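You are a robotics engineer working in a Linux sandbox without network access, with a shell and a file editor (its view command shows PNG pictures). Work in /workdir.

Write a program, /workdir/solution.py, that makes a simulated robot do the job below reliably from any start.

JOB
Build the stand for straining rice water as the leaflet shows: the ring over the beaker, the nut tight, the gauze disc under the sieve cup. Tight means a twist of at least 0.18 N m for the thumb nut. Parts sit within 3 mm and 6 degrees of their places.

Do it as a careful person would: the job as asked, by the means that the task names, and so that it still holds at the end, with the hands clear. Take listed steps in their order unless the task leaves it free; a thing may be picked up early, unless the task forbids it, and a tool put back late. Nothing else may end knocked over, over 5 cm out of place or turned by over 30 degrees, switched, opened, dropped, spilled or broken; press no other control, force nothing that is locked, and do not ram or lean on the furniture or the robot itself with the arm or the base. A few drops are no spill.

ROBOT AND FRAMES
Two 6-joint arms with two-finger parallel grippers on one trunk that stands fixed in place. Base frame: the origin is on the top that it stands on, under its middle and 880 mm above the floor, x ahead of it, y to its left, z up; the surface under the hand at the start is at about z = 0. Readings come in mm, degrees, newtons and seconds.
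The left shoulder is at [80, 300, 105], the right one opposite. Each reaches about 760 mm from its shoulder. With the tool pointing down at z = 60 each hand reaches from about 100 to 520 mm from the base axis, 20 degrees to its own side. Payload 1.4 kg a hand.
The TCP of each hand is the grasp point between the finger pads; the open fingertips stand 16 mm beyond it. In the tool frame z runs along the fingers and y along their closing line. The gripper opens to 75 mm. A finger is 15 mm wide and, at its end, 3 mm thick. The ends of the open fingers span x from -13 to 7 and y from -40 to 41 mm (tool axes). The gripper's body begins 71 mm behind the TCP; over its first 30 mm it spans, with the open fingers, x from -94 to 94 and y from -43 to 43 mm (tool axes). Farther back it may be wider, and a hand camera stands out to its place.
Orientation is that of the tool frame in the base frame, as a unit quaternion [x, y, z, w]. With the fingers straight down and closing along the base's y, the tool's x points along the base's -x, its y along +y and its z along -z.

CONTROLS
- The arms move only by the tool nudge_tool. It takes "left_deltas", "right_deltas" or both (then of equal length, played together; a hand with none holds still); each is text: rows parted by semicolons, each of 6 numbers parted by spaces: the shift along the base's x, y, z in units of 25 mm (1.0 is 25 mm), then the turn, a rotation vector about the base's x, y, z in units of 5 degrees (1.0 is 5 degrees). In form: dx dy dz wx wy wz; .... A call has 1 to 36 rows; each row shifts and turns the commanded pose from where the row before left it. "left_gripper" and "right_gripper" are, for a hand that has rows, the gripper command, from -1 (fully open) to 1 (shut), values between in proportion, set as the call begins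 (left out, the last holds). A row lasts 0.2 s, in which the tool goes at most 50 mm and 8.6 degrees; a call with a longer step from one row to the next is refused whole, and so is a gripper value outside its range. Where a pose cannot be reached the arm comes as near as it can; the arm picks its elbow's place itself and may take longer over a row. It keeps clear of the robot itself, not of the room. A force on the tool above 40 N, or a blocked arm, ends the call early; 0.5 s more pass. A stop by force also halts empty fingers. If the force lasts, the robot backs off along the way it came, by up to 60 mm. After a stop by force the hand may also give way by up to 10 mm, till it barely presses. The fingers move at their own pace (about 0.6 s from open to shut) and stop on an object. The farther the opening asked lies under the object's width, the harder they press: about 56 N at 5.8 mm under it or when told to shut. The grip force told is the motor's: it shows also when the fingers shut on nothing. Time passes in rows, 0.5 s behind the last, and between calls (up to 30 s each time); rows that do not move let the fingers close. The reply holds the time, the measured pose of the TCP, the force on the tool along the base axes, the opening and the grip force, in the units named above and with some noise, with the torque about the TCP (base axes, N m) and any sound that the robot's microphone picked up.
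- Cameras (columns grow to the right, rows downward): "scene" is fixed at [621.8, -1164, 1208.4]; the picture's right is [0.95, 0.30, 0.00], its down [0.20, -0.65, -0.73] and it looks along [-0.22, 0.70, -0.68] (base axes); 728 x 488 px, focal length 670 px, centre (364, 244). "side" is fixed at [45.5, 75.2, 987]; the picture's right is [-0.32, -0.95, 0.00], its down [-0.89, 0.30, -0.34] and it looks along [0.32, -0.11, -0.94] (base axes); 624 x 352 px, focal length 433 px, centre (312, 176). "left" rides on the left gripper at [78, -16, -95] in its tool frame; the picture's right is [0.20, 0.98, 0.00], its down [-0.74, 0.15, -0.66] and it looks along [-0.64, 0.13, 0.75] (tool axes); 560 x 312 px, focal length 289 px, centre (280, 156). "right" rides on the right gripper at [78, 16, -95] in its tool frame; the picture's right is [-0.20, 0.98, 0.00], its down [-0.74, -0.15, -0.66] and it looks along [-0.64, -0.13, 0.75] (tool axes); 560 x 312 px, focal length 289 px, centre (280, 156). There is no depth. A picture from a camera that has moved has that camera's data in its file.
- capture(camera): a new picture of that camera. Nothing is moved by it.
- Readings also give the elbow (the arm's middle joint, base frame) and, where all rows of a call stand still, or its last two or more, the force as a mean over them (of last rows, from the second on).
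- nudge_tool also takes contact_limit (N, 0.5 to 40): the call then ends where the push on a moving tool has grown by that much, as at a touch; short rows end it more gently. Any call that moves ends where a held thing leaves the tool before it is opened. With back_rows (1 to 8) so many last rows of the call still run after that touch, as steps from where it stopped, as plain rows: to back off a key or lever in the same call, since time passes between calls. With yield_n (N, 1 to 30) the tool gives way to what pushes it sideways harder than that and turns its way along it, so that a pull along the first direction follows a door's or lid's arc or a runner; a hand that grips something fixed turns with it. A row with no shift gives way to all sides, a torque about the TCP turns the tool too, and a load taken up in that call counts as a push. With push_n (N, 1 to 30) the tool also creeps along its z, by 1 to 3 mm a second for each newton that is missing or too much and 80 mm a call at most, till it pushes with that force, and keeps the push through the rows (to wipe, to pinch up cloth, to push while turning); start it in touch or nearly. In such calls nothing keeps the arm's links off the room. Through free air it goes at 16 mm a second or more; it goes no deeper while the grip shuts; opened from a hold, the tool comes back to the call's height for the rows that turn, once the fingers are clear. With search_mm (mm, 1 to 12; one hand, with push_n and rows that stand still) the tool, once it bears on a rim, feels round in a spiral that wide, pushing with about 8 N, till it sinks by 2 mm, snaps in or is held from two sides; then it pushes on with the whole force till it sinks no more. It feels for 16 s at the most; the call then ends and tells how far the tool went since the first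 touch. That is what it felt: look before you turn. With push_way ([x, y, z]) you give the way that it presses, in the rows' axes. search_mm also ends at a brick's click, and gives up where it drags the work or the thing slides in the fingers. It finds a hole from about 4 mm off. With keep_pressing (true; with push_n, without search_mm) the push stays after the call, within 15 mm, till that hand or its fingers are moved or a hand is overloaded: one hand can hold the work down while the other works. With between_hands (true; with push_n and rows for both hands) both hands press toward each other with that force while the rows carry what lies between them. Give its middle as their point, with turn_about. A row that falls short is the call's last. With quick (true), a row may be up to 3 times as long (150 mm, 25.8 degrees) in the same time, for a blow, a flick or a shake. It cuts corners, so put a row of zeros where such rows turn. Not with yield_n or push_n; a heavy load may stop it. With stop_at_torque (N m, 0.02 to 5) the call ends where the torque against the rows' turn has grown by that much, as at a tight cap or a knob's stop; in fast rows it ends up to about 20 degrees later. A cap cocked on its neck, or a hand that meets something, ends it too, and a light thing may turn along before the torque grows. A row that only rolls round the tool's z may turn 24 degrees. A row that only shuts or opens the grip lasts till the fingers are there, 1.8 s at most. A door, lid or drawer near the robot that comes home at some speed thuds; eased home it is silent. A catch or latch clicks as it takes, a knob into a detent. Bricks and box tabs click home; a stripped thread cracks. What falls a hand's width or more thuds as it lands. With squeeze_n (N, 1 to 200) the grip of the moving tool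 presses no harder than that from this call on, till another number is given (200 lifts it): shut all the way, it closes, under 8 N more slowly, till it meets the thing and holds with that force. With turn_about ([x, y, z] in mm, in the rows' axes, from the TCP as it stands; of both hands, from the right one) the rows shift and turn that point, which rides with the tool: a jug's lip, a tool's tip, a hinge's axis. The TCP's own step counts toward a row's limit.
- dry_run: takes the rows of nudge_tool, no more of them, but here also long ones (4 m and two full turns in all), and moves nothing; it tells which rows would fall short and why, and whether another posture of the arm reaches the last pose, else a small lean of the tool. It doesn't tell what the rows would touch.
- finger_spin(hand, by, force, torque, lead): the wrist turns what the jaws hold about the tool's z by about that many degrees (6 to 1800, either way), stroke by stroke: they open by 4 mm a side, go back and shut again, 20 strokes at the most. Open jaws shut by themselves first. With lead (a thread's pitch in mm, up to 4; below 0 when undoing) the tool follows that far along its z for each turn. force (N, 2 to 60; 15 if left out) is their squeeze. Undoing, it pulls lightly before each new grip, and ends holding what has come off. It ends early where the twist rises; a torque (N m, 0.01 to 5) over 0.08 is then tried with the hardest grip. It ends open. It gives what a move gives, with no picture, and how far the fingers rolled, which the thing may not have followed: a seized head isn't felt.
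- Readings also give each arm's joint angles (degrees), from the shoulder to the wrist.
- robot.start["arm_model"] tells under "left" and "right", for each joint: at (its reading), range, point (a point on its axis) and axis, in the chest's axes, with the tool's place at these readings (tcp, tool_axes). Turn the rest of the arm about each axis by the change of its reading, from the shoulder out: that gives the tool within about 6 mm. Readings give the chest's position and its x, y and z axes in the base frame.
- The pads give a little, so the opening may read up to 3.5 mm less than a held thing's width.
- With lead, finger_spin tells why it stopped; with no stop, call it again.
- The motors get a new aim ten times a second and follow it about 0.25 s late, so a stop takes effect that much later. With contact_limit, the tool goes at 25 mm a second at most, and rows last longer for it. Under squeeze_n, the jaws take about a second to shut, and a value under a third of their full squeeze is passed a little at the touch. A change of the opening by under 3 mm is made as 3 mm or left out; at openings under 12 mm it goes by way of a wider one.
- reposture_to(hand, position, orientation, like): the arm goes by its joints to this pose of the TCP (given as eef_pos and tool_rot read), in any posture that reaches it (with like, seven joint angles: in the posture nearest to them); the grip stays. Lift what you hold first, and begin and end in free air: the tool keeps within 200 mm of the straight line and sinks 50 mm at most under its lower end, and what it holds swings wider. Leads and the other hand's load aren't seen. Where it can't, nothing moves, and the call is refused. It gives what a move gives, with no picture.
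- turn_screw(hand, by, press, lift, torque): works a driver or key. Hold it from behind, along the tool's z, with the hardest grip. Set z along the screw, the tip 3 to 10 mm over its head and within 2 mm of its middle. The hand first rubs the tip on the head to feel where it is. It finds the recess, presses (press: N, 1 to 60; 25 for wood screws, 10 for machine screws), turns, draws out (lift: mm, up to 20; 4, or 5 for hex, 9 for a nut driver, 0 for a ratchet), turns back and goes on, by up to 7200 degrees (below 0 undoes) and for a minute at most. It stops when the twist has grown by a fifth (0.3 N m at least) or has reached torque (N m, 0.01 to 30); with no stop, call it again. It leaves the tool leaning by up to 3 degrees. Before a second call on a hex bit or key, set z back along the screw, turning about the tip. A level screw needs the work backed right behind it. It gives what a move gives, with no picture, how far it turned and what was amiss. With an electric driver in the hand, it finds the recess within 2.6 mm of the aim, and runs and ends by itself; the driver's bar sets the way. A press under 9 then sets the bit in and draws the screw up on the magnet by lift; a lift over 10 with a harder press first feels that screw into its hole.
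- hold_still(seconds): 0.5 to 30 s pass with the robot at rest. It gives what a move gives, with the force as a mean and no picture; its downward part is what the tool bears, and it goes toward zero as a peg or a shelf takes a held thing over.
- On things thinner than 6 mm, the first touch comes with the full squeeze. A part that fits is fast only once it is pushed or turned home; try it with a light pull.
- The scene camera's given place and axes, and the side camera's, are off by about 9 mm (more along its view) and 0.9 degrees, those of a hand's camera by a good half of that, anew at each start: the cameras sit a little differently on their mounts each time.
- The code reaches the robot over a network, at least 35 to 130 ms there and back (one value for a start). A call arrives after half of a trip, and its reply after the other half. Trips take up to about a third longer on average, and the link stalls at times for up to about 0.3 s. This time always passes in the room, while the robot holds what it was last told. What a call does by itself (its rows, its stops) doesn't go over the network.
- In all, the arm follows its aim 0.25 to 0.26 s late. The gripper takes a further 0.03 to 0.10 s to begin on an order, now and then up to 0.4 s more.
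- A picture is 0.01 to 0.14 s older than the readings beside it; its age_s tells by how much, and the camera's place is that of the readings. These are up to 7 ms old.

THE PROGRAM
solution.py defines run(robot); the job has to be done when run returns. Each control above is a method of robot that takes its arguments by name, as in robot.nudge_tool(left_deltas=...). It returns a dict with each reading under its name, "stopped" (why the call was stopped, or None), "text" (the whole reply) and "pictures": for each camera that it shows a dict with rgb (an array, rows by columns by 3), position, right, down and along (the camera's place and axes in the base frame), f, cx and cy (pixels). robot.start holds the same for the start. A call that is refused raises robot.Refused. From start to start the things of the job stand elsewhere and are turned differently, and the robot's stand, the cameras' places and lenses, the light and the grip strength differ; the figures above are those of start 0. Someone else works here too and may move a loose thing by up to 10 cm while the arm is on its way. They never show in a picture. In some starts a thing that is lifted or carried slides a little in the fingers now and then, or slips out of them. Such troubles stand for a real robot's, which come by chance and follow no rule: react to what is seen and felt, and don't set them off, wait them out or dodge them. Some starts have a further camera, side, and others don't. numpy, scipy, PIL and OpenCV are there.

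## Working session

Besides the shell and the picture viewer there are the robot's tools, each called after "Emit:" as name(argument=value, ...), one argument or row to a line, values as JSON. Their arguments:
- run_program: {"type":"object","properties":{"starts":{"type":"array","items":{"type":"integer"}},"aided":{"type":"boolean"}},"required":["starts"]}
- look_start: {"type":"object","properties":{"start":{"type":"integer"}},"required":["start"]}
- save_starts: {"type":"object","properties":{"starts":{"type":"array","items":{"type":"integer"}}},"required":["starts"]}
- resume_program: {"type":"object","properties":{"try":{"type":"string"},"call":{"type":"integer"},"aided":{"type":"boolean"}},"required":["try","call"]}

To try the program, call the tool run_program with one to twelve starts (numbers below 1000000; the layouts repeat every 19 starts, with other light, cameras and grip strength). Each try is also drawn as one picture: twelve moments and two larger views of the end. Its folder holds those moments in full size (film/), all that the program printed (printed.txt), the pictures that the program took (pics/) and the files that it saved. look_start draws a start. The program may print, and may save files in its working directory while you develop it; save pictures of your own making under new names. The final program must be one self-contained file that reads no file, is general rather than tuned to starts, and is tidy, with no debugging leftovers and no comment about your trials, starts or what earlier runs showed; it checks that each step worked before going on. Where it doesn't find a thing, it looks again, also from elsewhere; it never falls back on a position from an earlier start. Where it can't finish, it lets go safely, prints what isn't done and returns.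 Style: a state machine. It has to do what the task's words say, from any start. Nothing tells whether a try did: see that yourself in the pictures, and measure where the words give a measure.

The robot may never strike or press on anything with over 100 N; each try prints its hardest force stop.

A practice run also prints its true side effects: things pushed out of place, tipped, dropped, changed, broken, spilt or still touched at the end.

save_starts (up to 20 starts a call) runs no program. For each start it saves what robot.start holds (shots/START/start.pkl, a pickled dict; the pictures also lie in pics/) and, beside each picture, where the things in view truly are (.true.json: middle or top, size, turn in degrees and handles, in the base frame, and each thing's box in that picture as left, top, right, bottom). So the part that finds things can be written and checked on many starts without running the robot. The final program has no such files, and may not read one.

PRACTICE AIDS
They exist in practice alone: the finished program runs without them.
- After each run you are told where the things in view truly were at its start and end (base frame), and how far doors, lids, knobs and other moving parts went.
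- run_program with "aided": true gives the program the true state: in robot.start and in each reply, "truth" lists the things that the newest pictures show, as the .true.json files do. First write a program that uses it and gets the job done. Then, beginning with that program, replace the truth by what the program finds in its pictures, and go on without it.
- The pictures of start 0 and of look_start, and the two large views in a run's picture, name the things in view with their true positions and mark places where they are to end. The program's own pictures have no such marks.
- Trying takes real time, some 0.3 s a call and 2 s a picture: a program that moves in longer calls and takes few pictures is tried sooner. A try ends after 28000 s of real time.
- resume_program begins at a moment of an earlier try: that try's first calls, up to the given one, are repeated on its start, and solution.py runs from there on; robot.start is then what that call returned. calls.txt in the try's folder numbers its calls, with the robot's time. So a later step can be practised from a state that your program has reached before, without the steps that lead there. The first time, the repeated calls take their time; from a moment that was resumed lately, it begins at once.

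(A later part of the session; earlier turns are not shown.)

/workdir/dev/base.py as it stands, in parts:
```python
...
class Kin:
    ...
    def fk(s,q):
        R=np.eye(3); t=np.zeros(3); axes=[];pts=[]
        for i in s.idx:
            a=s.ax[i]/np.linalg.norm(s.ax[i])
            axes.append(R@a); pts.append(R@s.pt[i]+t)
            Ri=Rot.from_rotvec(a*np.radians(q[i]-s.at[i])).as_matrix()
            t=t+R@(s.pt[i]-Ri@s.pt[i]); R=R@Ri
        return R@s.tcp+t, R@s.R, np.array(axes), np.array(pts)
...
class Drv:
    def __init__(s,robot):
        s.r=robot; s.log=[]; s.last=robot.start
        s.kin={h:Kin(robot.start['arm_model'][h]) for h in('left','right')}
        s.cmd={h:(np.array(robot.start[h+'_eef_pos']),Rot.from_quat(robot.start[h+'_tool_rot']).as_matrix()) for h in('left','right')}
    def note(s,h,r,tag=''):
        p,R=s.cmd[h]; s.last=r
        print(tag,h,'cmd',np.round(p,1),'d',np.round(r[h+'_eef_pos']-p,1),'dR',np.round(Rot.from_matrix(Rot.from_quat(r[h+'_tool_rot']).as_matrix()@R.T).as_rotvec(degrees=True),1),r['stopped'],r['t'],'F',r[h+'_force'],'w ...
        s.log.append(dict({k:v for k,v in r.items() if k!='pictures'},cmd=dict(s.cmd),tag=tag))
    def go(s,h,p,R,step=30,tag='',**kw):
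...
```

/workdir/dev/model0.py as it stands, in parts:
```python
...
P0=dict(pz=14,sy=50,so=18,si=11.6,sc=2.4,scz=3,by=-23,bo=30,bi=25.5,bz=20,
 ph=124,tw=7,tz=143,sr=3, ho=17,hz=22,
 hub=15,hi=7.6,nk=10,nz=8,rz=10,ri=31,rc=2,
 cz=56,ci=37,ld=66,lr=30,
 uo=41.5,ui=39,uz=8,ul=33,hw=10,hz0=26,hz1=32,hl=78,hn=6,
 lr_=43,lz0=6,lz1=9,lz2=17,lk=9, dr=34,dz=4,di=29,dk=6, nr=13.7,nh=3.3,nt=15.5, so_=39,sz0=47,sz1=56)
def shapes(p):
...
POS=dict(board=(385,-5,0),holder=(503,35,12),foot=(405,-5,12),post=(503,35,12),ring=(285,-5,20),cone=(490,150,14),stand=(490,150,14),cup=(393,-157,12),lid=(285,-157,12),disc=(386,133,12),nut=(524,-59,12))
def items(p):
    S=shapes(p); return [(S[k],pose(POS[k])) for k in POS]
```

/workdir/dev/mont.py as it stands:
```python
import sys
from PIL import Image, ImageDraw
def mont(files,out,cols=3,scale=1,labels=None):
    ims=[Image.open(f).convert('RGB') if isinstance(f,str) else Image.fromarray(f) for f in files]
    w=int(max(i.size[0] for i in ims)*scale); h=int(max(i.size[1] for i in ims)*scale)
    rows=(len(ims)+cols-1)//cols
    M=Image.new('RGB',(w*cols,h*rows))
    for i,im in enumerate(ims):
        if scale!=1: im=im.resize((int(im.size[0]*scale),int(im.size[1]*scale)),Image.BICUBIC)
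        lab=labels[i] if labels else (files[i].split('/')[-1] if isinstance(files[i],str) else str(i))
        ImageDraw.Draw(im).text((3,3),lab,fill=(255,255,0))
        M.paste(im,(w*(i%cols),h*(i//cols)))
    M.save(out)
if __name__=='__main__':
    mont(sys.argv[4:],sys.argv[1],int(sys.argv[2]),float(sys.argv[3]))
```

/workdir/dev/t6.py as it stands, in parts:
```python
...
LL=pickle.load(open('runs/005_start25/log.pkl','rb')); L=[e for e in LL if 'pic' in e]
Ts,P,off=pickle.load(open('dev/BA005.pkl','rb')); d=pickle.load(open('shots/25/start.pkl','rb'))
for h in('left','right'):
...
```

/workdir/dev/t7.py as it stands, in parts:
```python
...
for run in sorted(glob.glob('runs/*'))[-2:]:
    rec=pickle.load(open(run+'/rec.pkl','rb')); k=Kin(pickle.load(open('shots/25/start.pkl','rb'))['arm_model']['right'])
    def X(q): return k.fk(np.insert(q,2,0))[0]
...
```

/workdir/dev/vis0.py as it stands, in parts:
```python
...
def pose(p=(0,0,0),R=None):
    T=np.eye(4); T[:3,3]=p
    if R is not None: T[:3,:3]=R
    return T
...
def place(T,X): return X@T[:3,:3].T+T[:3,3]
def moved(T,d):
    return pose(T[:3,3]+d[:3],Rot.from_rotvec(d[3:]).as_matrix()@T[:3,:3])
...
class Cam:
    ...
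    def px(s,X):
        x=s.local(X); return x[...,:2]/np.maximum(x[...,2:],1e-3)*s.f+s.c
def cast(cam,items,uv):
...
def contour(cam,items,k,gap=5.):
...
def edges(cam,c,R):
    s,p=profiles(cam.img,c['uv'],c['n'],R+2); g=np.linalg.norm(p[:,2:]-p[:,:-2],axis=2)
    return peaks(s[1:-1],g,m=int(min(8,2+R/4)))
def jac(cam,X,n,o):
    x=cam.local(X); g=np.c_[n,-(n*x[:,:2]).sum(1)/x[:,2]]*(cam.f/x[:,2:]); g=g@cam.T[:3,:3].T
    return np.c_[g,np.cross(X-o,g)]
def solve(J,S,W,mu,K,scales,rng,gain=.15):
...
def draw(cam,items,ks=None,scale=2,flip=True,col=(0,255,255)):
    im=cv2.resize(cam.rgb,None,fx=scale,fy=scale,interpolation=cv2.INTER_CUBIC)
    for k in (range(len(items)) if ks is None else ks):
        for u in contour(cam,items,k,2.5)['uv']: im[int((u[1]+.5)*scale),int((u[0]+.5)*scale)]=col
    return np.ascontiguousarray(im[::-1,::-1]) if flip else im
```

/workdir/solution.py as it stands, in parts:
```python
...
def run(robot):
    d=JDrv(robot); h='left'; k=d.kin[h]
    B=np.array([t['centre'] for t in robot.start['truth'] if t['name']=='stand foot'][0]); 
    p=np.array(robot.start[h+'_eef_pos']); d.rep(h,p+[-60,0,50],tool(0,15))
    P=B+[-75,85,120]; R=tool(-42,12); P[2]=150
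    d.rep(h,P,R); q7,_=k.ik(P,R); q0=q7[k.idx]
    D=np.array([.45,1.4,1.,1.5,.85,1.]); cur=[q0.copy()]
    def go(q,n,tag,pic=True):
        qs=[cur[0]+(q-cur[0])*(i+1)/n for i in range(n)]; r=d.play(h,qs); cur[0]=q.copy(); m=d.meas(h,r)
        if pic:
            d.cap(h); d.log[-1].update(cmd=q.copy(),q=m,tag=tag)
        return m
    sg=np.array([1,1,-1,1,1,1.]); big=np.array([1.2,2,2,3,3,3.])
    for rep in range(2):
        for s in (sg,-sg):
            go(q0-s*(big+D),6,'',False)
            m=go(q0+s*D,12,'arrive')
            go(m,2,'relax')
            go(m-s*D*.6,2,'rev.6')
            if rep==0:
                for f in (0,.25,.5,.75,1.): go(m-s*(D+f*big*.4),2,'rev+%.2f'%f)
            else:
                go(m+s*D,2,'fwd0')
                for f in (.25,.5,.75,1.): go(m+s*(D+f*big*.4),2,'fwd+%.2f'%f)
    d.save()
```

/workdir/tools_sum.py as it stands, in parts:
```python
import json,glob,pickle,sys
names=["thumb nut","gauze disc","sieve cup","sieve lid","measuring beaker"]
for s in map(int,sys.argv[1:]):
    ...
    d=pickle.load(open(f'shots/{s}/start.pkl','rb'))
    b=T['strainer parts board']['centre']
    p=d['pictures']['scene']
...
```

```bash
cd /workdir && cat > dev/t8.py <<'EOF'
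import sys,time; sys.path.insert(0,'dev')
from model0 import *; import model0; from base import Kin; from mont import mont; import pickle
np.set_printoptions(precision=2,suppress=True,linewidth=200)
L=[e for e in pickle.load(open('runs/010_start25/log.pkl','rb')) if 'pic' in e]
_,P,off=pickle.load(open('dev/BA005.pkl','rb')); S=shapes(P); it=[(S[k],pose(np.array(POS[k])+off[k])) for k in POS]
st=pickle.load(open('shots/25/start.pkl','rb')); k=Kin(st['arm_model']['left'])
rng=np.random.default_rng(0); E=None; out=[]
for e in L:
    cam=Cam(e['pic']); sig=np.r_[10,10,10,.05,.05,.05]; tot=np.zeros(6)
    if E is not None: cam.T=cam.T@E
    for R,K,sc in((45,300,(12,8,6,4,3,2)),(15,60,(4,3,2,1.5)),(6,1,(1.5,1,1)),(4,1,(1,.8,.8)),(3,1,(.7,.7,.7))):
        C=[contour(cam,it,j,8 if K>100 else 3) for j in range(len(it))]; c={a:np.concatenate([x[a] for x in C]) for a in C[0]}
        Sx,W=edges(cam,c,R); J=-jac(cam,c['X'],c['n'],cam.T[:3,3])*sig
        x,kk,H=solve(J,Sx,W,-tot,K,sc,rng); tot+=x; cam.T=moved(cam.T,x*sig)
    if E is None: E=np.linalg.inv(cam.T0)@cam.T
    q=np.zeros(7); q[k.idx]=e['q']; x,R,ax,pt=k.fk(q)
    J=np.c_[np.cross(ax,cam.T0[:3,3]-pt),ax].T
    d=np.r_[cam.T[:3,3]-cam.T0[:3,3],Rot.from_matrix(cam.T[:3,:3]@cam.T0[:3,:3].T).as_rotvec()]
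    e['dq']=np.degrees(np.linalg.solve(J,d)); out.append(draw(cam,it,scale=1)); e['k']=kk.mean()
m=np.mean([e['dq'] for e in L],0); q0=np.mean([e['q'] for e in L],0)
for e in L: print('%-9s'%e['tag'],'%.2f'%e['k'],'cmd-read',e['cmd']-e['q'],'read',e['q']-q0,'true-read',e['dq']-m)
mont(out[:1],'v/a.png',1)
EOF
python3 dev/t8.py
```

```text
arrive    0.70 cmd-read [ 0.77  1.4  -1.5   1.41  1.07  1.34] read [-0.21 -0.43  0.43 -0.14 -0.11 -0.26] true-read [-0.22 -0.07 -0.02  0.   -0.17 -0.08]
relax     0.69 cmd-read [-0.07 -0.11  0.15 -0.13 -0.12 -0.06] read [-0.15 -0.32  0.28 -0.01  0.02 -0.19] true-read [-0.01 -0.05  0.03 -0.01 -0.04  0.02]
rev.6     0.70 cmd-read [-0.18 -0.96  0.8  -1.09 -0.48 -0.62] read [-0.3  -0.31  0.23  0.05 -0.14 -0.24] true-read [0.13 0.   0.   0.01 0.08 0.07]
rev+0.00  0.70 cmd-read [-0.27 -1.45  1.03 -1.39 -0.76 -0.93] read [-0.39 -0.37  0.4  -0.25 -0.2  -0.33] true-read [ 0.15  0.06 -0.06  0.06  0.15  0.09]
rev+0.25  0.69 cmd-read [-0.36 -1.59  0.64 -1.28 -0.61 -0.76] read [-0.43 -0.44  0.99 -0.66 -0.65 -0.8 ] true-read [ 0.2   0.04  0.09 -0.01  0.18  0.1 ]
rev+0.50  0.70 cmd-read [-0.42 -1.76  0.77 -1.06 -0.89 -0.99] read [-0.48 -0.47  1.06 -1.18 -0.66 -0.87] true-read [ 0.19 -0.    0.11 -0.05  0.15  0.06]
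rev+0.75  0.70 cmd-read [-0.44 -1.55  0.86 -1.24 -0.98 -0.95] read [-0.58 -0.87  1.17 -1.3  -0.88 -1.21] true-read [0.16 0.01 0.03 0.04 0.16 0.04]
rev+1.00  0.71 cmd-read [-0.48 -1.73  1.03 -1.56 -0.84 -0.95] read [-0.66 -0.9   1.2  -1.28 -1.32 -1.51] true-read [ 0.22 -0.    0.04  0.04  0.21  0.14]
arrive    0.70 cmd-read [-0.41 -1.77  1.09 -1.48 -0.76 -0.86] read [ 0.07 -0.05 -0.16 -0.24  0.02 -0.06] true-read [0.17 0.03 0.04 0.05 0.2  0.09]
relax     0.69 cmd-read [-0.06 -0.05 -0.02  0.07  0.08  0.14] read [ 0.13 -0.01 -0.14 -0.31 -0.05 -0.2 ] true-read [ 0.06 -0.03 -0.    0.03  0.01 -0.03]
rev.6     0.70 cmd-read [-0.01  0.77 -0.6   0.91  0.35  0.64] read [ 0.35  0.02 -0.17 -0.25  0.18 -0.1 ] true-read [-0.13 -0.04  0.04 -0.05 -0.09 -0.05]
rev+0.00  0.70 cmd-read [ 0.16  1.32 -1.04  1.26  0.66  1.04] read [ 0.36  0.03 -0.13 -0.01  0.21 -0.1 ] true-read [-0.11 -0.07  0.02 -0.02 -0.13 -0.07]
rev+0.25  0.70 cmd-read [ 0.29  1.33 -1.16  1.21  0.98  1.24] read [ 0.36  0.21 -0.21  0.34  0.19  0.  ] true-read [-0.18 -0.03  0.03 -0.06 -0.16 -0.11]
rev+0.50  0.69 cmd-read [ 0.36  1.32 -1.31  1.18  1.05  0.77] read [ 0.4   0.43 -0.25  0.68  0.42  0.77] true-read [-0.18 -0.03 -0.02 -0.05 -0.22 -0.08]
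rev+0.75  0.69 cmd-read [ 0.4   1.39 -1.48  1.29  0.93  0.85] read [ 0.48  0.56 -0.28  0.87  0.85  0.99] true-read [-0.2  -0.   -0.03 -0.02 -0.15 -0.06]
rev+1.00  0.68 cmd-read [ 0.52  1.32 -1.24  1.02  0.97  0.9 ] read [ 0.49  0.83 -0.72  1.43  1.11  1.24] true-read [-0.23  0.   -0.04 -0.   -0.18 -0.14]
arrive    0.70 cmd-read [ 0.65  0.84 -0.62  0.87  0.82  0.89] read [-0.09  0.14 -0.45  0.4   0.14  0.19] true-read [-0.23 -0.04 -0.06 -0.06 -0.17 -0.1 ]
relax     0.70 cmd-read [ 0.17 -0.03  0.07 -0.22  0.09  0.03] read [-0.26  0.16 -0.52  0.62  0.05  0.15] true-read [-0.02 -0.01  0.   -0.   -0.04  0.03]
rev.6     0.70 cmd-read [ 0.04 -0.82  0.64 -1.06 -0.32 -0.46] read [-0.41  0.12 -0.49  0.56 -0.05  0.05] true-read [ 0.14 -0.    0.02  0.01  0.08  0.08]
fwd0      0.69 cmd-read [ 0.46  1.08 -0.81  0.93  0.85  0.98] read [-0.11  0.46 -0.64  0.97  0.14  0.2 ] true-read [-0.21 -0.15  0.07 -0.1  -0.14 -0.06]
fwd+0.25  0.69 cmd-read [ 0.5   1.2  -1.01  1.08  0.81  0.85] read [-0.02  0.54 -0.64  1.12  0.48  0.64] true-read [-0.23 -0.02 -0.04 -0.01 -0.17 -0.1 ]
fwd+0.50  0.69 cmd-read [ 0.58  1.4  -1.22  1.25  1.02  1.13] read [ 0.01  0.54 -0.63  1.25  0.57  0.66] true-read [-0.21 -0.03 -0.01 -0.01 -0.16 -0.05]
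fwd+0.75  0.68 cmd-read [ 0.57  1.3  -1.16  1.18  0.94  0.92] read [ 0.14  0.84 -0.89  1.62  0.95  1.16] true-read [-0.26 -0.12  0.04 -0.04 -0.2  -0.08]
fwd+1.00  0.69 cmd-read [ 0.54  1.17 -0.79  0.96  0.98  1.13] read [ 0.29  1.17 -1.46  2.14  1.21  1.26] true-read [-0.26 -0.01 -0.03 -0.05 -0.25 -0.23]
arrive    0.70 cmd-read [-0.53 -1.76  1.07 -1.43 -0.77 -1.06] read [ 0.19 -0.07 -0.14 -0.3   0.03  0.14] true-read [ 0.21  0.16 -0.09  0.1   0.21  0.1 ]
relax     0.70 cmd-read [-0.05  0.02 -0.08  0.09 -0.09 -0.11] read [ 0.24 -0.08 -0.06 -0.39  0.12  0.25] true-read [ 0.15 -0.01  0.02 -0.01  0.04  0.05]
rev.6     0.70 cmd-read [-0.04  0.81 -0.64  0.96  0.27  0.47] read [ 0.5  -0.04 -0.1  -0.36  0.27  0.27] true-read [-0.1   0.01 -0.01 -0.05 -0.07 -0.04]
fwd0      0.70 cmd-read [-0.45 -1.36  0.88 -1.34 -0.82 -1.08] read [ 0.19 -0.11 -0.02 -0.46  0.    0.22] true-read [ 0.23  0.08 -0.03  0.04  0.17  0.11]
fwd+0.25  0.70 cmd-read [-0.42 -1.54  0.99 -1.43 -0.65 -0.88] read [ 0.04 -0.13  0.07 -0.67 -0.47 -0.28] true-read [0.21 0.06 0.02 0.01 0.18 0.1 ]
fwd+0.50  0.70 cmd-read [-0.52 -1.46  0.52 -1.06 -0.9  -1.09] read [ 0.03 -0.41  0.74 -1.34 -0.52 -0.37] true-read [0.19 0.06 0.01 0.1  0.17 0.07]
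fwd+0.75  0.70 cmd-read [-0.51 -1.65  0.72 -1.27 -0.79 -0.93] read [-0.11 -0.41  0.74 -1.43 -0.93 -0.83] true-read [ 0.19  0.11 -0.09  0.05  0.18  0.07]
fwd+1.00  0.70 cmd-read [-0.64 -1.62  0.88 -1.5  -1.03 -1.21] read [-0.1  -0.64  0.78 -1.5  -0.99 -0.85] true-read [ 0.19  0.09 -0.07  0.07  0.18  0.07]
```

```bash
cd /workdir && cat > dev/t9.py <<'EOF'
import sys; sys.path.insert(0,'dev')
from model0 import *; import pickle, json
from mont import mont
np.set_printoptions(precision=2,suppress=True,linewidth=200)
S=shapes(P0); N={'stand foot':('foot',28),'square post':('post',79),'filter cone':('cone',46),'sieve lid':('lid',15.5),'thumb nut':('nut',8),'gauze disc':('disc',9),'ring arm':('ring',10),'sieve cup':('cup',17),'strainer parts board':('board',35)}
res={}; ims=[]
for s in range(39):
    st=pickle.load(open('shots/%d/start.pkl'%s,'rb'))
    for c in st['pictures']:
        if c in('left','right'): continue
        th=json.load(open('shots/%d/pics/000_%s.true.json'%(s,c)))['things']; it=[];nm=[]
        for t in th:
            if t['name'] in N and t['tilt']<3:
                k,dz=N[t['name']]; p=np.array(t['centre'])-[0,0,dz]
                if k=='cup': p[0]-=22
                it.append((S[k],pose(p))); nm.append(k)
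        if 'board' not in nm: continue
        cam=Cam(st['pictures'][c]); sig=np.r_[10,10,10,.02,.02,.02]; tot=np.zeros(6); rng=np.random.default_rng(0)
        for R,K,sc in((20,100,(6,4,3,2)),(6,1,(1.5,1,1))):
            C=[contour(cam,it,j,4) for j in range(len(it))]; cc={a:np.concatenate([x[a] for x in C]) for a in C[0]}
            Sx,W=edges(cam,cc,R); J=-jac(cam,cc['X'],cc['n'],cam.T[:3,3])*sig
            x,kk,H=solve(J,Sx,W,-tot,K,sc,rng); tot+=x; cam.T=moved(cam.T,x*sig)
        if kk.mean()<.4: continue
        b=cam.px(place(it[nm.index('board')][1],S['board'].V)); lo=np.maximum(b.min(0)-40,0).astype(int); hi=np.minimum(b.max(0)+40,[cam.w-1,cam.h-1]).astype(int)
        uv=np.mgrid[lo[0]:hi[0]:2,lo[1]:hi[1]:2].reshape(2,-1).T; _,who=cast(cam,it,uv.astype(float))
        for j,k in enumerate(nm):
            p=cam.rgb[uv[who==j,1],uv[who==j,0]]
            if len(p)>15:
                m=np.median(p,0); h=cv2.cvtColor((m/255).astype(np.float32)[None,None],cv2.COLOR_RGB2HSV)[0,0]; res.setdefault(k,[]).append(h)
for k,v in res.items():
    v=np.array(v); 
    if k=='foot': v[:,0]=(v[:,0]+180)%360-180
    print(k,len(v),'H',np.percentile(v[:,0],[3,15,50,85,97]),'S',np.percentile(v[:,1],[3,15,50,85,97]),'V',np.percentile(v[:,2],[3,15,50,85,97]))
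# colour cast of the hand cameras, from the fingers
o=[]
for s in range(39):
    st=pickle.load(open('shots/%d/start.pkl'%s,'rb'))
    for c in('left','right'):
        im=st['pictures'][c]['rgb'][::-1,::-1]
        p=np.r_[im[20:60,120:180].reshape(-1,3),im[45:75,400:450].reshape(-1,3)] if c=='left' else np.r_[im[20:60,380:440].reshape(-1,3),im[45:75,110:160].reshape(-1,3)]
        m=p.mean(0); o.append(np.r_[m[0]/m[1],m[2]/m[1],m[1]])
print(np.percentile(o,[0,5,50,95,100],axis=0))
EOF
python3 dev/t9.py
```

```text
post 78 H [18.43 20.53 22.64 25.71 28.7 ] S [0.37 0.45 0.53 0.57 0.61] V [0.31 0.33 0.39 0.44 0.48]
ring 78 H [  0.     0.   202.25 249.21 336.9 ] S [0.   0.   0.02 0.08 0.13] V [0.38 0.51 0.94 1.   1.  ]
cone 78 H [118.03 126.96 131.42 138.59 159.02] S [0.06 0.49 0.54 0.58 0.6 ] V [0.21 0.26 0.32 0.38 0.41]
disc 78 H [  9.47  16.67 162.5  242.84 342.59] S [0.01 0.02 0.04 0.09 0.11] V [0.53 0.69 0.77 0.87 0.9 ]
cup 78 H [ 30.8   51.39  58.94  70.   224.49] S [0.04 0.16 0.26 0.46 0.56] V [0.18 0.42 0.55 0.64 0.71]
nut 73 H [ 35.27  37.42  40.31  47.69 172.56] S [0.05 0.45 0.58 0.65 0.7 ] V [0.22 0.37 0.53 0.74 0.91]
foot 78 H [-48.97 -19.62 -15.99 -11.77  -2.14] S [0.08 0.4  0.62 0.76 0.79] V [0.24 0.51 0.59 0.67 0.77]
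board 78 H [168.17 200.65 210.   214.29 217.65] S [0.03 0.08 0.15 0.21 0.24] V [0.41 0.45 0.53 0.59 0.66]
lid 56 H [19.21 21.26 23.12 25.85 94.2 ] S [0.04 0.39 0.46 0.52 0.54] V [0.45 0.49 0.56 0.64 0.78]
[[ 0.85  0.83 23.74]
 [ 0.96  0.9  25.47]
 [ 1.02  1.   36.37]
 [ 1.13  1.07 50.31]
 [ 1.19  1.14 67.51]]
```

```bash
mkdir -p /workdir/src && cd /workdir && python3 -c "
import json
for s in range(0,19,3):
  for c in ('scene','left','right'):
    j=json.load(open('shots/%d/pics/000_%s.true.json'%(s,c)))
    t={t['name']:t for t in j['things']}
    if c=='scene': b=t['strainer parts board']['centre']
    if 'strainer leaflet' in t: print(s,b,{k:v for k,v in t['strainer leaflet'].items() if k!='box'}); break
"
cat > src/10_geometry.py <<'EOF'
"""Builds the stand for straining rice water.

Lengths are in mm, angles in degrees. All planning is done in the frame of the parts board. A Kalman filter
fits outline models to the hand cameras' pictures and so tracks the parts and the errors of the arms. A state
machine takes the parts in the leaflet's order, and checks each step before it goes on.
"""
import itertools
from dataclasses import dataclass

import cv2
import numpy as np
from scipy.spatial.transform import Rotation

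RAD = np.pi / 180
HANDS = ('left', 'right')
OTHER = {'left': 'right', 'right': 'left'}
X, Y, Z = np.eye(3)


class Setback(Exception):
    """A step did not work; the state machine decides how to go on."""


# ---------------------------------------------------------------------------------------------------- geometry

def norm(v):
    return np.linalg.norm(v, axis=-1)


def unit(v):
    return v / np.maximum(norm(v), 1e-12)[..., None]


def ramp(value, zero, one):
    return np.clip((value - zero) / (one - zero), 0, 1)


def skew(v):
    return np.cross(np.eye(3), np.asarray(v)[..., None, :])


def turn(w):
    """Rotation matrices of rotation vectors."""
    w = np.asarray(w, float)
    angle, K = norm(w)[..., None, None] * RAD, skew(unit(w))
    return np.eye(3) + np.sin(angle) * K + (1 - np.cos(angle)) * (K @ K)


def rotvec(R):
    """Rotation vectors of rotation matrices."""
    v = np.stack([R[..., 2, 1] - R[..., 1, 2], R[..., 0, 2] - R[..., 2, 0], R[..., 1, 0] - R[..., 0, 1]], -1)
    cosine = R[..., 0, 0] + R[..., 1, 1] + R[..., 2, 2] - 1
    return unit(v) * np.arctan2(norm(v), cosine)[..., None] / RAD


def pose(p=(0, 0, 0), R=np.eye(3)):
    p, R = np.asarray(p, float), np.asarray(R, float)
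    T = np.zeros(np.broadcast_shapes(p.shape[:-1], R.shape[:-2]) + (4, 4))
    T[..., :3, :3], T[..., :3, 3], T[..., 3, 3] = R, p, 1
    return T


def yawed(angle, p=(0, 0, 0)):
    return pose(p, turn(np.multiply.outer(angle, Z)))


def origin(T):
    return T[..., :3, 3]


def axes(T):
    return T[..., :3, :3]


def inverse(T):
    R = np.swapaxes(axes(T), -1, -2)
    return pose(-(R @ origin(T)[..., None])[..., 0], R)


def place(T, points):
    """Carries one point or a list of points by each of the poses T."""
    points = np.asarray(points, float)
    if points.ndim == 1:
        return axes(T) @ points + origin(T)
    return points @ np.swapaxes(axes(T), -1, -2) + origin(T)[..., None, :]


def moved(T, step):
    """Shifts T and turns it about its own origin, both along the outer axes."""
    return pose(origin(T) + step[..., :3], turn(step[..., 3:]) @ axes(T))


def gap(A, B):
    """The step that moves A to B."""
    return np.concatenate([origin(B) - origin(A), rotvec(axes(B) @ np.swapaxes(axes(A), -1, -2))], -1)


def between(A, B, count):
    """Poses on the straight way from A to B, without A."""
    return moved(A, np.outer(np.arange(1, count + 1) / count, gap(A, B)))


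def tilt(T):
    return np.arccos(np.clip(T[..., 2, 2], -1, 1)) / RAD


def heading(T):
    return np.arctan2(T[..., 1, 0] - T[..., 0, 1], T[..., 0, 0] + T[..., 1, 1]) / RAD


def wrap(angle, period=360):
    return (angle + period / 2) % period - period / 2


def aim(yaw, pitch):
    """Tool axes with the fingers pointing down, leaning by pitch toward the bearing yaw."""
    return turn(np.multiply.outer(yaw, Z)) @ turn(np.multiply.outer(pitch, -Y)) @ np.diag([-1., 1., -1.])


def grid(*ranges):
    return np.array(list(itertools.product(*ranges)), float)


def circle(radius, z, count=16, at=(0, 0)):
    a = (np.arange(count) + .5) * 2 * np.pi / count
    return np.c_[at[0] + radius * np.cos(a), at[1] + radius * np.sin(a), np.full(count, z)]


def lathe(profile, at=(0, 0), sides=48):
    """Solid of (radius, z) pairs; with four sides it is square, and the radius is half its width."""
    scale = np.sqrt(2) if sides == 4 else 1.001
    return np.array([circle(r * scale, z, sides, at) for r, z in profile])


def loft(outlines):
    """Closed solid through counterclockwise outlines of rising z."""
    rings = np.array(outlines, float)
    ends = np.repeat(rings[[0, -1]].mean(1, keepdims=True), rings.shape[1], 1)
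    return np.concatenate([ends[:1], rings, ends[1:]])


def slab(*levels):
    """Solid through rectangles (x0, x1, y0, y1, z)."""
    return loft([[(x1, y1, z), (x0, y1, z), (x0, y0, z), (x1, y0, z)] for x0, x1, y0, y1, z in levels])


def box(x0, x1, y0, y1, z0, z1):
    return slab((x0, x1, y0, y1, z0), (x0, x1, y0, y1, z1))


class Mesh:
    """Quad mesh that gives a thing's outline in a picture and tells what it hides."""

    def __init__(self, *solids):
        corners, quads, edges = [], [], []
        for solid in solids:
            rows, sides = solid.shape[:2]
            v = sum(map(len, corners)) + np.arange(rows * sides).reshape(rows, sides)
            q = sum(map(len, quads)) + np.arange((rows - 1) * sides).reshape(rows - 1, sides)
            w = np.roll(v, -1, 1)
            corners.append(solid.reshape(-1, 3))
            quads.append(np.stack([v[:-1], w[:-1], w[1:], v[1:]], -1).reshape(-1, 4))
            edges.append(np.stack([v[1:-1], w[1:-1], q[:-1], q[1:]], -1).reshape(-1, 4))
            edges.append(np.stack([v[:-1], v[1:], q, np.roll(q, 1, 1)], -1).reshape(-1, 4))
        self.corners, self.quads, self.edges = np.vstack(corners), np.vstack(quads), np.vstack(edges)
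        c = self.corners[self.quads]
        cross = np.cross(c[:, 2] - c[:, 0], c[:, 3] - c[:, 1])
        self.normals, self.middles = unit(cross), c.mean(1)
        self.sharp = (self.normals[self.edges[:, 2]] * self.normals[self.edges[:, 3]]).sum(1) < .88
        self.centre = (self.corners.min(0) + self.corners.max(0)) / 2
        self.radius = norm(self.corners - self.centre).max()
        rng = np.random.default_rng(0)
        picked = rng.choice(len(c), 96, p=norm(cross) / norm(cross).sum())
        self.samples = (c[picked] * rng.dirichlet(np.ones(4) / 2, 96)[..., None]).sum(1)

    def outline(self, eye):
        """Ends of the silhouette and crease edges seen from eye, and which of them are silhouettes."""
        front = ((eye - self.middles) * self.normals).sum(1) > 0
        a, b = front[self.edges[:, 2]], front[self.edges[:, 3]]
        use = (a != b) | (a & b & self.sharp)
        ends = np.where(a[use, None], self.edges[use, :2], self.edges[use, 1::-1])
        return self.corners[ends[:, 0]], self.corners[ends[:, 1]], (a != b)[use]


@dataclass
class Block:
    """Box for collision checks."""
    low: tuple
    high: tuple

    def distance(self, points):
        d = np.maximum(np.subtract(self.low, points), points - self.high)
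        return norm(np.maximum(d, 0)) + np.minimum(d.max(-1), 0)


@dataclass
class Tube:
    """Upright tube for collision checks; solid where the inner radius is negative."""
    radii: tuple
    heights: tuple
    at: tuple = (0, 0)

    def distance(self, points):
        r, z = np.hypot(points[..., 0] - self.at[0], points[..., 1] - self.at[1]), points[..., 2]
        a = np.maximum(self.radii[0] - r, r - self.radii[1])
        b = np.maximum(self.heights[0] - z, z - self.heights[1])
        return np.hypot(np.maximum(a, 0), np.maximum(b, 0)) + np.minimum(np.maximum(a, b), 0)


def rod(radius, z0, z1, at=(0, 0)):
    return Tube((-radius, radius), (z0, z1), at)
EOF
cat > dev/t10.py <<'EOF'
import numpy as np
exec(open('src/10_geometry.py').read())
# rough triangulation of finger corners from the left camera (flipped, x1.6 pictures)
R=np.array([[.2,.98,0],[-.74,.15,-.66],[-.64,.13,.75]]).T; R=Rotation.from_matrix(R).as_matrix(); c=np.array([78,-16,-95.])
def ray(u,v): return unit(R@np.array([(559-u/1.6-279.5)/288.9,(311-v/1.6-155.5)/288.9,1]))
def tri(obs):
    A=0;b=0
    for (u,v),s,w in obs:   # s: side of the finger (+1: +y)
        d=ray(u,v); o=c-np.array([0,s*w/2,0]); d=d*[1,s,1]; o=o*[1,s,1]; M=np.eye(3)-np.outer(d,d); A=A+M; b=b+M@o
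    return np.round(np.linalg.solve(A,b),1)
print('tip',tri([((565,330),-1,75),((472,314),-1,50),((427,305),-1,0)]),tri([((295,282),1,75),((376,296),1,50)]))
print('tip',tri([((565,330),-1,75),((295,282),1,75)]))
print('outer base',tri([((838,68),-1,75),((560,41),-1,0)]))
print('inner base',tri([((692,55),-1,75),((435,31),-1,0)]))
print('kink',tri([((613,262),-1,75),((447,248),-1,0)]))
print('outer2',tri([((800,115),-1,75),((555,90),-1,0)]))
print(R)
EOF
python3 dev/t10.py
```

```text
6 [385.0, -5.0, 35.0] {'name': 'strainer leaflet', 'centre': [664.0, 85.0, 133.0], 'size': [420.0, 193.0, 265.0], 'yaw': -92.0, 'tilt': 0, 'foot_top_z': [0.0, 265.0]}
tip [13.8 -7.8  3.5] [ 42.1 -23.2 -40.2]
tip [ 23.8  -7.6 -12. ]
outer base [  8.5  18.7 -63.8]
inner base [  8.2  -0.1 -63.6]
kink [  7.5   1.7 -14.7]
outer2 [  5.8  19.5 -54.7]
[[ 1.99397481e-01 -7.38412217e-01 -6.44195655e-01]
 [ 9.79918688e-01  1.50186797e-01  1.31161320e-01]
 [-1.01439133e-04 -6.57412597e-01  7.53530800e-01]]
```

```bash
cd /workdir && sed -i 's/,-1,50)/,-1,25)/; s/,1,50)/,1,25)/' dev/t10.py && python3 dev/t10.py | head -6
```

```text
tip [ 8.8 -3.8 11.1] [ 6.1  7.1 14.6]
tip [ 23.8  -7.6 -12. ]
outer base [  8.5  18.7 -63.8]
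inner base [  8.2  -0.1 -63.6]
kink [  7.5   1.7 -14.7]
outer2 [  5.8  19.5 -54.7]
```

```bash
cd /workdir && cat > src/40_view.py <<'EOF'


# ---------------------------------------------------------------------------------------------------- pictures

# hue, its spread, and the saturations between which a pixel comes to count as that colour
HUES = {'crimson': (345, 12, .3, .45), 'green': (132, 20, .25, .4), 'yellow': (57, 9, .28, .42),
        'brown': (23, 8, .28, .42), 'gold': (41, 9, .38, .52), 'wood': (32, 9, .18, .3), 'slate': (208, 20, .08, .15)}


class View:
    """One picture, with its camera's pose in the board's frame."""

    def __init__(self, picture, balance=(1, 1, 1)):
        self.raw = cv2.GaussianBlur(picture['rgb'].astype(np.float32), (0, 0), .6)
        self.size = np.array(self.raw.shape[1::-1])
        self.focal, self.centre = picture['f'], np.array([picture['cx'], picture['cy']]) - .5
        frame = np.array([picture['right'], picture['down'], picture['along']]).T
        self.pose = pose(picture['position'], Rotation.from_matrix(frame).as_matrix())
        self.balance(balance)

    def balance(self, gains):
        self.image, self.tints = self.raw * np.float32(gains), {}
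        self.hsv = cv2.cvtColor(self.image / 255, cv2.COLOR_RGB2HSV)

    def tint(self, colour):
        """How well each pixel fits a colour, from 0 to 1."""
        if colour not in self.tints:
            hue, saturation, value = cv2.split(self.hsv)
            if colour in HUES:
                middle, spread, low, high = HUES[colour]
                fit = ramp(abs(wrap(hue - middle)), 2.2 * spread, spread) * ramp(saturation, low, high)
                fit *= ramp(value, .18, .28) if colour == 'slate' else ramp(value, .05, .1)
            elif colour == 'pale':
                fit = ramp(saturation, .2, .12) * (1 - self.tint('slate')) * ramp(value, .22, .36)
            elif colour == 'dark':
                fit = ramp(saturation, .35, .2) * ramp(value, .55, .35)
            else:
                blue = self.image[..., 2] - self.image[..., 0]
                dent = cv2.morphologyEx(self.image[..., 0], cv2.MORPH_BLACKHAT, np.ones((5, 5), np.uint8))
                fit = ramp(dent / (self.image[..., 0] + dent + 15), .04, .2) * ramp(blue / (value * 255 + 10), .1, .25)
            self.tints[colour] = fit.astype(np.float32)
        return self.tints[colour]

    def local(self, points):
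        return (points - origin(self.pose)) @ axes(self.pose)

    def pixels(self, points):
        local = self.local(points)
        return local[..., :2] / np.maximum(local[..., 2:], 1e-3) * self.focal + self.centre

    def holds(self, pixels, margin=3):
        return ((pixels > margin) & (pixels < self.size - 1 - margin)).all(-1)

    def sample(self, image, pixels):
        maps = np.clip(pixels, -9, 9999).astype(np.float32)
        return cv2.remap(image, maps[..., 0], maps[..., 1], cv2.INTER_LINEAR, borderMode=cv2.BORDER_REPLICATE)

    def may_show(self, mesh, T):
        local = self.local(place(T, mesh.centre))
        slope = self.size / 2 / self.focal
        return ((abs(local[:2]) - slope * local[2]) / np.hypot(1, slope) < mesh.radius).all()

    def depths(self, bodies, pixels):
        """Depth of the nearest of the bodies (mesh, pose) at each pixel."""
        rays = np.c_[(pixels - self.centre) / self.focal, np.ones(len(pixels))]
        nearest = np.full(len(rays), np.inf)
        for mesh, T in bodies:
            if not self.may_show(mesh, T):
                continue
            M = inverse(self.pose) @ T
            quads, normals = place(M, mesh.corners)[mesh.quads], mesh.normals @ axes(M).T
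            offsets = (normals * place(M, mesh.middles)).sum(1)
            front = (offsets < 0) & (quads[..., 2].max(1) > 5)
            if not front.any():
                continue
            quads, normals, offsets = quads[front], normals[front], offsets[front]
            flat = quads[..., :2] / np.maximum(quads[..., 2:], 1e-3)
            low, high = flat.min(1), flat.max(1)
            near = np.flatnonzero(((rays[:, :2] >= low.min(0)) & (rays[:, :2] <= high.max(0))).all(1))
            u, v = rays[near, :1], rays[near, 1:2]
            i, j = np.nonzero((u >= low[:, 0]) & (u <= high[:, 0]) & (v >= low[:, 1]) & (v <= high[:, 1]))
            i = near[i]
            inside = ((np.cross(quads, np.roll(quads, -1, 1))[j] * rays[i, None]).sum(2) <= 1e-9).all(1)
            i, j = i[inside], j[inside]
            np.minimum.at(nearest, i, offsets[j] / np.minimum((normals[j] * rays[i]).sum(1), -1e-9))
        return nearest

    def trace(self, starts, ends, outer, bodies, spacing):
        """Evenly spaced visible points on edges: their places, pixels, picture normals and silhouette flags."""
        reach = norm((starts + ends) / 2 - origin(self.pose))
        lengths = np.minimum(norm(self.pixels(starts) - self.pixels(ends)),
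                             1.5 * self.focal * norm(starts - ends) / reach)
        total = np.r_[0, np.cumsum(lengths)]
        marks = np.arange(spacing / 2, total[-1], spacing)
        edge = np.searchsorted(total, marks) - 1
        along = (ends - starts)[edge]
        points = starts[edge] + along * ((marks - total[edge]) / lengths[edge])[:, None]
        pixels, depth = self.pixels(points), self.local(points)[:, 2]
        normals = unit(self.pixels(points + 1e-3 * along) - pixels)[:, ::-1] * [1, -1]
        keep = np.flatnonzero((depth > 20) & self.holds(pixels))
        probes = pixels[keep] + .15 * normals[keep] * outer[edge[keep], None]
        keep = keep[self.depths(bodies, probes) > depth[keep] - 1]
        return points[keep], pixels[keep], normals[keep], outer[edge[keep]]

    def profiles(self, image, pixels, normals, offsets):
        tangents = normals[:, ::-1] * [-1, 1]
        lines = pixels[:, None] + offsets[:, None] * normals[:, None]
        return sum(self.sample(image, lines + shift * tangents[:, None]) for shift in (-1.2, 0, 1.2)) / 3

    def matches(self, pixels, normals, outer, colour, reach):
        """Offsets along the normals at which the picture shows a fitting edge or line, and their weights."""
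        offsets = np.arange(-reach - 3, reach + 3.1, .5)
        if colour == 'line':
            red = self.profiles(self.image[..., 0], pixels, normals, offsets)
            strength = np.minimum(red[:, :-8], red[:, 8:]) - red[:, 4:-4]
            strength = 100 * np.maximum(strength, 0) / (red[:, 4:-4] + 40)
            weight = self.profiles(self.tint('line'), pixels, normals, offsets)[:, 4:-4] * .8 + .2
        else:
            rgb = self.profiles(self.image, pixels, normals, offsets)
            strength = norm(rgb[:, 5:-3] - rgb[:, 3:-5])
            tint = self.profiles(self.tint(colour), pixels, normals, offsets)
            inside, outside = tint[:, :-8], tint[:, 8:]
            weight = np.where(outer[:, None], (.25 + .75 * inside) * (1 - .4 * outside),
                              .1 + .6 * np.maximum(inside, outside))
        left, middle, right = strength[:, :-2], strength[:, 1:-1], strength[:, 2:]
        shift = .25 * (left - right) / np.minimum(left - 2 * middle + right, -1e-6)
        score = ((middle > left) & (middle >= right)) * weight[:, 1:-1] * middle ** 2 / (middle ** 2 + 64)
        best = np.argsort(-score, 1)[:, :int(min(8, 2 + reach / 4))]
        return np.take_along_axis(offsets[5:-5] + np.clip(shift, -1, 1), best, 1), np.take_along_axis(score, best, 1)

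    def slopes(self, points, normals):
        """How far the points move along their picture normals for a twist of their body."""
        local = self.local(points)
        push = np.c_[normals, -(normals * local[:, :2]).sum(1) / local[:, 2]] * (self.focal / local[:, 2:])
        push = push @ axes(self.pose).T
        return np.c_[push, np.cross(points, push)]


def robust_fit(slopes, offsets, weights, mean, starts, scales, gain=.15):
    """Linear fit to ambiguous matches under a unit normal prior, from many starts: solution and information."""
    size = len(mean)
    x = mean + np.random.default_rng(0).normal(size=(starts, size))
    x[0] = 0
    products = (slopes[:, :, None] * slopes[:, None]).reshape(len(slopes), -1)
    for scale in scales:
        misses = offsets - (x @ slopes.T)[..., None]
        fits = weights * np.exp(-.5 * (misses / scale) ** 2)
        total = fits.sum(2)
        trust = total / (total + .2) * gain / scale ** 2
        pull = (trust * (fits * misses).sum(2) / (total + 1e-9)) @ slopes + mean - x
        information = (trust @ products).reshape(-1, size, size) + np.eye(size)
        x = x + np.linalg.solve(information, pull[..., None])[..., 0]
    misses = offsets - (x @ slopes.T)[..., None]
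    fits = (weights * np.exp(-.5 * (misses / max(scales[-1], 1)) ** 2)).max(2)
    best = np.argmax(2 * gain * fits.sum(1) - .5 * ((x - mean) ** 2).sum(1))
    return x[best], information[best]
EOF
cat > dev/dbg.py <<'EOF'
import sys; sys.path.insert(0,'/workdir/dev')
from mont import mont
import pickle, time
np.set_printoptions(precision=2,suppress=True,linewidth=200)
def paint(view,pts,scale=2,flip=True,gamma=.75,cols=((0,255,255),(255,0,255),(255,255,0),(0,255,0),(255,0,0))):
    im=cv2.resize((255*(np.clip(view.raw,0,255)/255)**gamma).astype(np.uint8),None,fx=scale,fy=scale,interpolation=cv2.INTER_CUBIC)
    for k,uv in enumerate(pts):
        for u in uv:
            x,y=int((u[0]+.5)*scale),int((u[1]+.5)*scale)
            if 0<=x<im.shape[1]-1 and 0<=y<im.shape[0]-1: im[y:y+1+(scale>1.5),x:x+1+(scale>1.5)]=cols[k%len(cols)]
    return np.ascontiguousarray(im[::-1,::-1]) if flip else im
EOF
cat > dev/t11.py <<'EOF'
for f in ('src/10_geometry.py','src/40_view.py','dev/dbg.py'): exec(open(f).read())
F=np.array([[-71,-85,7,4.5,24],[-62,-85,7,4.5,24],[-52,-62,7,4,23],[-10,-17,5,0,7],[16,-5,3,0,2.5]],float)
def fingers(F,w):
    return Mesh(slab(*[(x0,x1,w/2+a,w/2+b,z) for z,x0,x1,a,b in F]),slab(*[(x0,x1,-w/2-b,-w/2-a,z) for z,x0,x1,a,b in F]))
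obs=[]
def add(pic,st,h,key):
    v=View(pic); T=pose(st[h+'_eef_pos'],Rotation.from_quat(st[h+'_tool_rot']).as_matrix()); v.pose=inverse(T)@v.pose; obs.append((v,st[h+'_gripper_width'],key))
L=[e for e in pickle.load(open('runs/007_start25/log.pkl','rb')) if 'pic' in e]
for e in L: add(e['pic'],e['state'],e['cam'],(25,e['cam']))
for s in range(39):
    st=pickle.load(open('shots/%d/start.pkl'%s,'rb'))
    for h in HANDS: add(st['pictures'][h],st,h,(s,h))
NOM={h:np.mean([v.pose for v,_,k in obs if k[1]==h],0) for h in HANDS}; print(NOM)
keys=sorted({k for _,_,k in obs}); M={k:np.zeros(6) for k in keys}; sig=np.r_[4,4,4,.5,.5,.5]
free=[(1,0),(1,2),(1,3),(1,4),(2,0),(2,1),(2,2),(2,3),(2,4),(3,0),(3,1),(3,2),(3,4),(4,1),(4,2),(4,4)]
def meas(v,w,key,F,R):
    v.pose=moved(NOM[key[1]],M[key]); m=fingers(F,w); a,b,o=m.outline(origin(v.pose))
    P,uv,n,o=v.trace(a,b,o,[(m,np.eye(4))],4); s,wt=v.matches(uv,n,o,'dark',R); J=v.slopes(P,n); c=origin(v.pose)
    Jc=-np.c_[J[:,:3],(J[:,3:]-np.cross(c,J[:,:3]))*RAD]; return m,P,uv,n,o,s,wt,J,Jc
def shape_jac(F,w,P,J):
    # points lie on the long edges or level edges: interpolate the change of the corners
    out=[]; z=P[:,2]; 
    for l,c in free:
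        hat=np.interp(z,F[:,0],np.eye(len(F))[l]); g=[np.interp(z,F[:,0],F[:,i]) for i in range(5)]
        fx=np.clip((P[:,0]-g[1])/(g[2]-g[1]),0,1); fy=np.clip((abs(P[:,1])-w/2-g[3])/(g[4]-g[3]),0,1); sy=np.sign(P[:,1])
        out.append(hat*[J[:,2],J[:,0]*(1-fx),J[:,0]*fx,J[:,1]*sy*(1-fy),J[:,1]*sy*fy][c])
    return np.array(out).T
F0=F.copy()
for it,(R,K,sc) in enumerate([(36,60,(9,6,4,3))]+[(14,20,(4,3,2))]*2+[(6,1,(2,1.5))]*3+[(4,1,(1,1))]*4):
    for key in keys:
        D=[meas(v,w,k,F,R) for v,w,k in obs if k==key][:5]
        x,_=robust_fit(np.vstack([d[8] for d in D])*sig,np.vstack([d[5] for d in D]),np.vstack([d[6] for d in D]),-M[key]/sig,K,sc); M[key]+=x*sig
    n=len(free); H=np.eye(n+6*len(keys)); H[:n,:n]*=.02; H[n:,n:]/=np.tile(sig**2,len(keys)); g=-np.diag(H)*np.r_[[F[f]-F0[f] for f in free],np.concatenate([M[k] for k in keys])]; res=[]
    for v,w,key in obs:
        m,P,uv,nn,o,s,wt,J,Jc=meas(v,w,key,F,min(R,10)); sg=sc[-1]; k=wt*np.exp(-.5*(s/sg)**2); t=k.sum(1); r=(k*s).sum(1)/(t+1e-9); ww=t/(t+.2)*.15/sg**2*(6 if key==(25,'left') else 1)
        A=np.zeros((len(r),len(H))); A[:,:n]=shape_jac(F,w,P,J); i=n+6*keys.index(key); A[:,i:i+6]=Jc; H+=A.T@(A*ww[:,None]); g+=A.T@(ww*r); res.append(k.max(1))
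    x=np.linalg.solve(H,g)
    for i,f in enumerate(free): F[f]+=x[i]
    for i,k in enumerate(keys): M[k]+=x[n+6*i:][:6]
    F[0,1:]=F[1,1:]; print(it,np.concatenate(res).mean())
print(F); A=np.array([M[k] for k in keys]); print(A[0::2].mean(0),A[1::2].mean(0),A.std(0),M[25,'left'],M[25,'right']); print(np.percentile(norm(A[:,:3]),[5,25,50,75,95,100]))
ims=[]
for i in (0,2,4,10,20,31):
    v,w,k=obs[i]; ims.append(paint(v,[meas(v,w,k,F,4)[2]],1.6))
mont(ims,'v/a.png',2)
EOF
time python3 dev/t11.py
```

```text
{'left': array([[  0.2 ,  -0.74,  -0.64,  78.1 ],
       [  0.98,   0.15,   0.13, -16.12],
       [ -0.  ,  -0.66,   0.75, -95.  ],
       [  0.  ,   0.  ,   0.  ,   1.  ]]), 'right': array([[ -0.2 ,  -0.74,  -0.64,  77.93],
       [  0.98,  -0.15,  -0.13,  16.15],
       [ -0.  ,  -0.66,   0.75, -94.37],
       [  0.  ,   0.  ,   0.  ,   1.  ]])}
0 0.3750969602399866
1 0.38185161464908957
2 0.3999222083547728
3 0.3826959499644104
4 0.38886195466791085
5 0.3918383457538721
6 0.35941144574845507
7 0.3659315755757734
8 0.3697476317599449
9 0.3719758109958485
[[-71.   -85.     4.79   4.18  24.  ]
 [-55.86 -85.     4.79   4.18  24.  ]
 [-52.84 -69.56   5.09   3.61  22.64]
 [-12.67 -29.26   4.83   0.     6.36]
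 [ 16.    -7.28   2.51   0.     3.32]]
[-1.48 -0.39 -1.2   0.23 -0.09  0.02] [-3.12 -0.21 -1.72 -0.18  0.01  0.01] [3.86 2.7  4.73 0.32 0.22 0.23] [-3.29 -4.1   0.97  0.74 -0.49  0.17] [-4.74 -0.93 -0.2  -0.45  0.03 -0.56]
[ 2.26  4.36  7.04  8.67 11.48 13.64]
real	0m11.320s
user	0m17.086s
sys	0m0.791s
```

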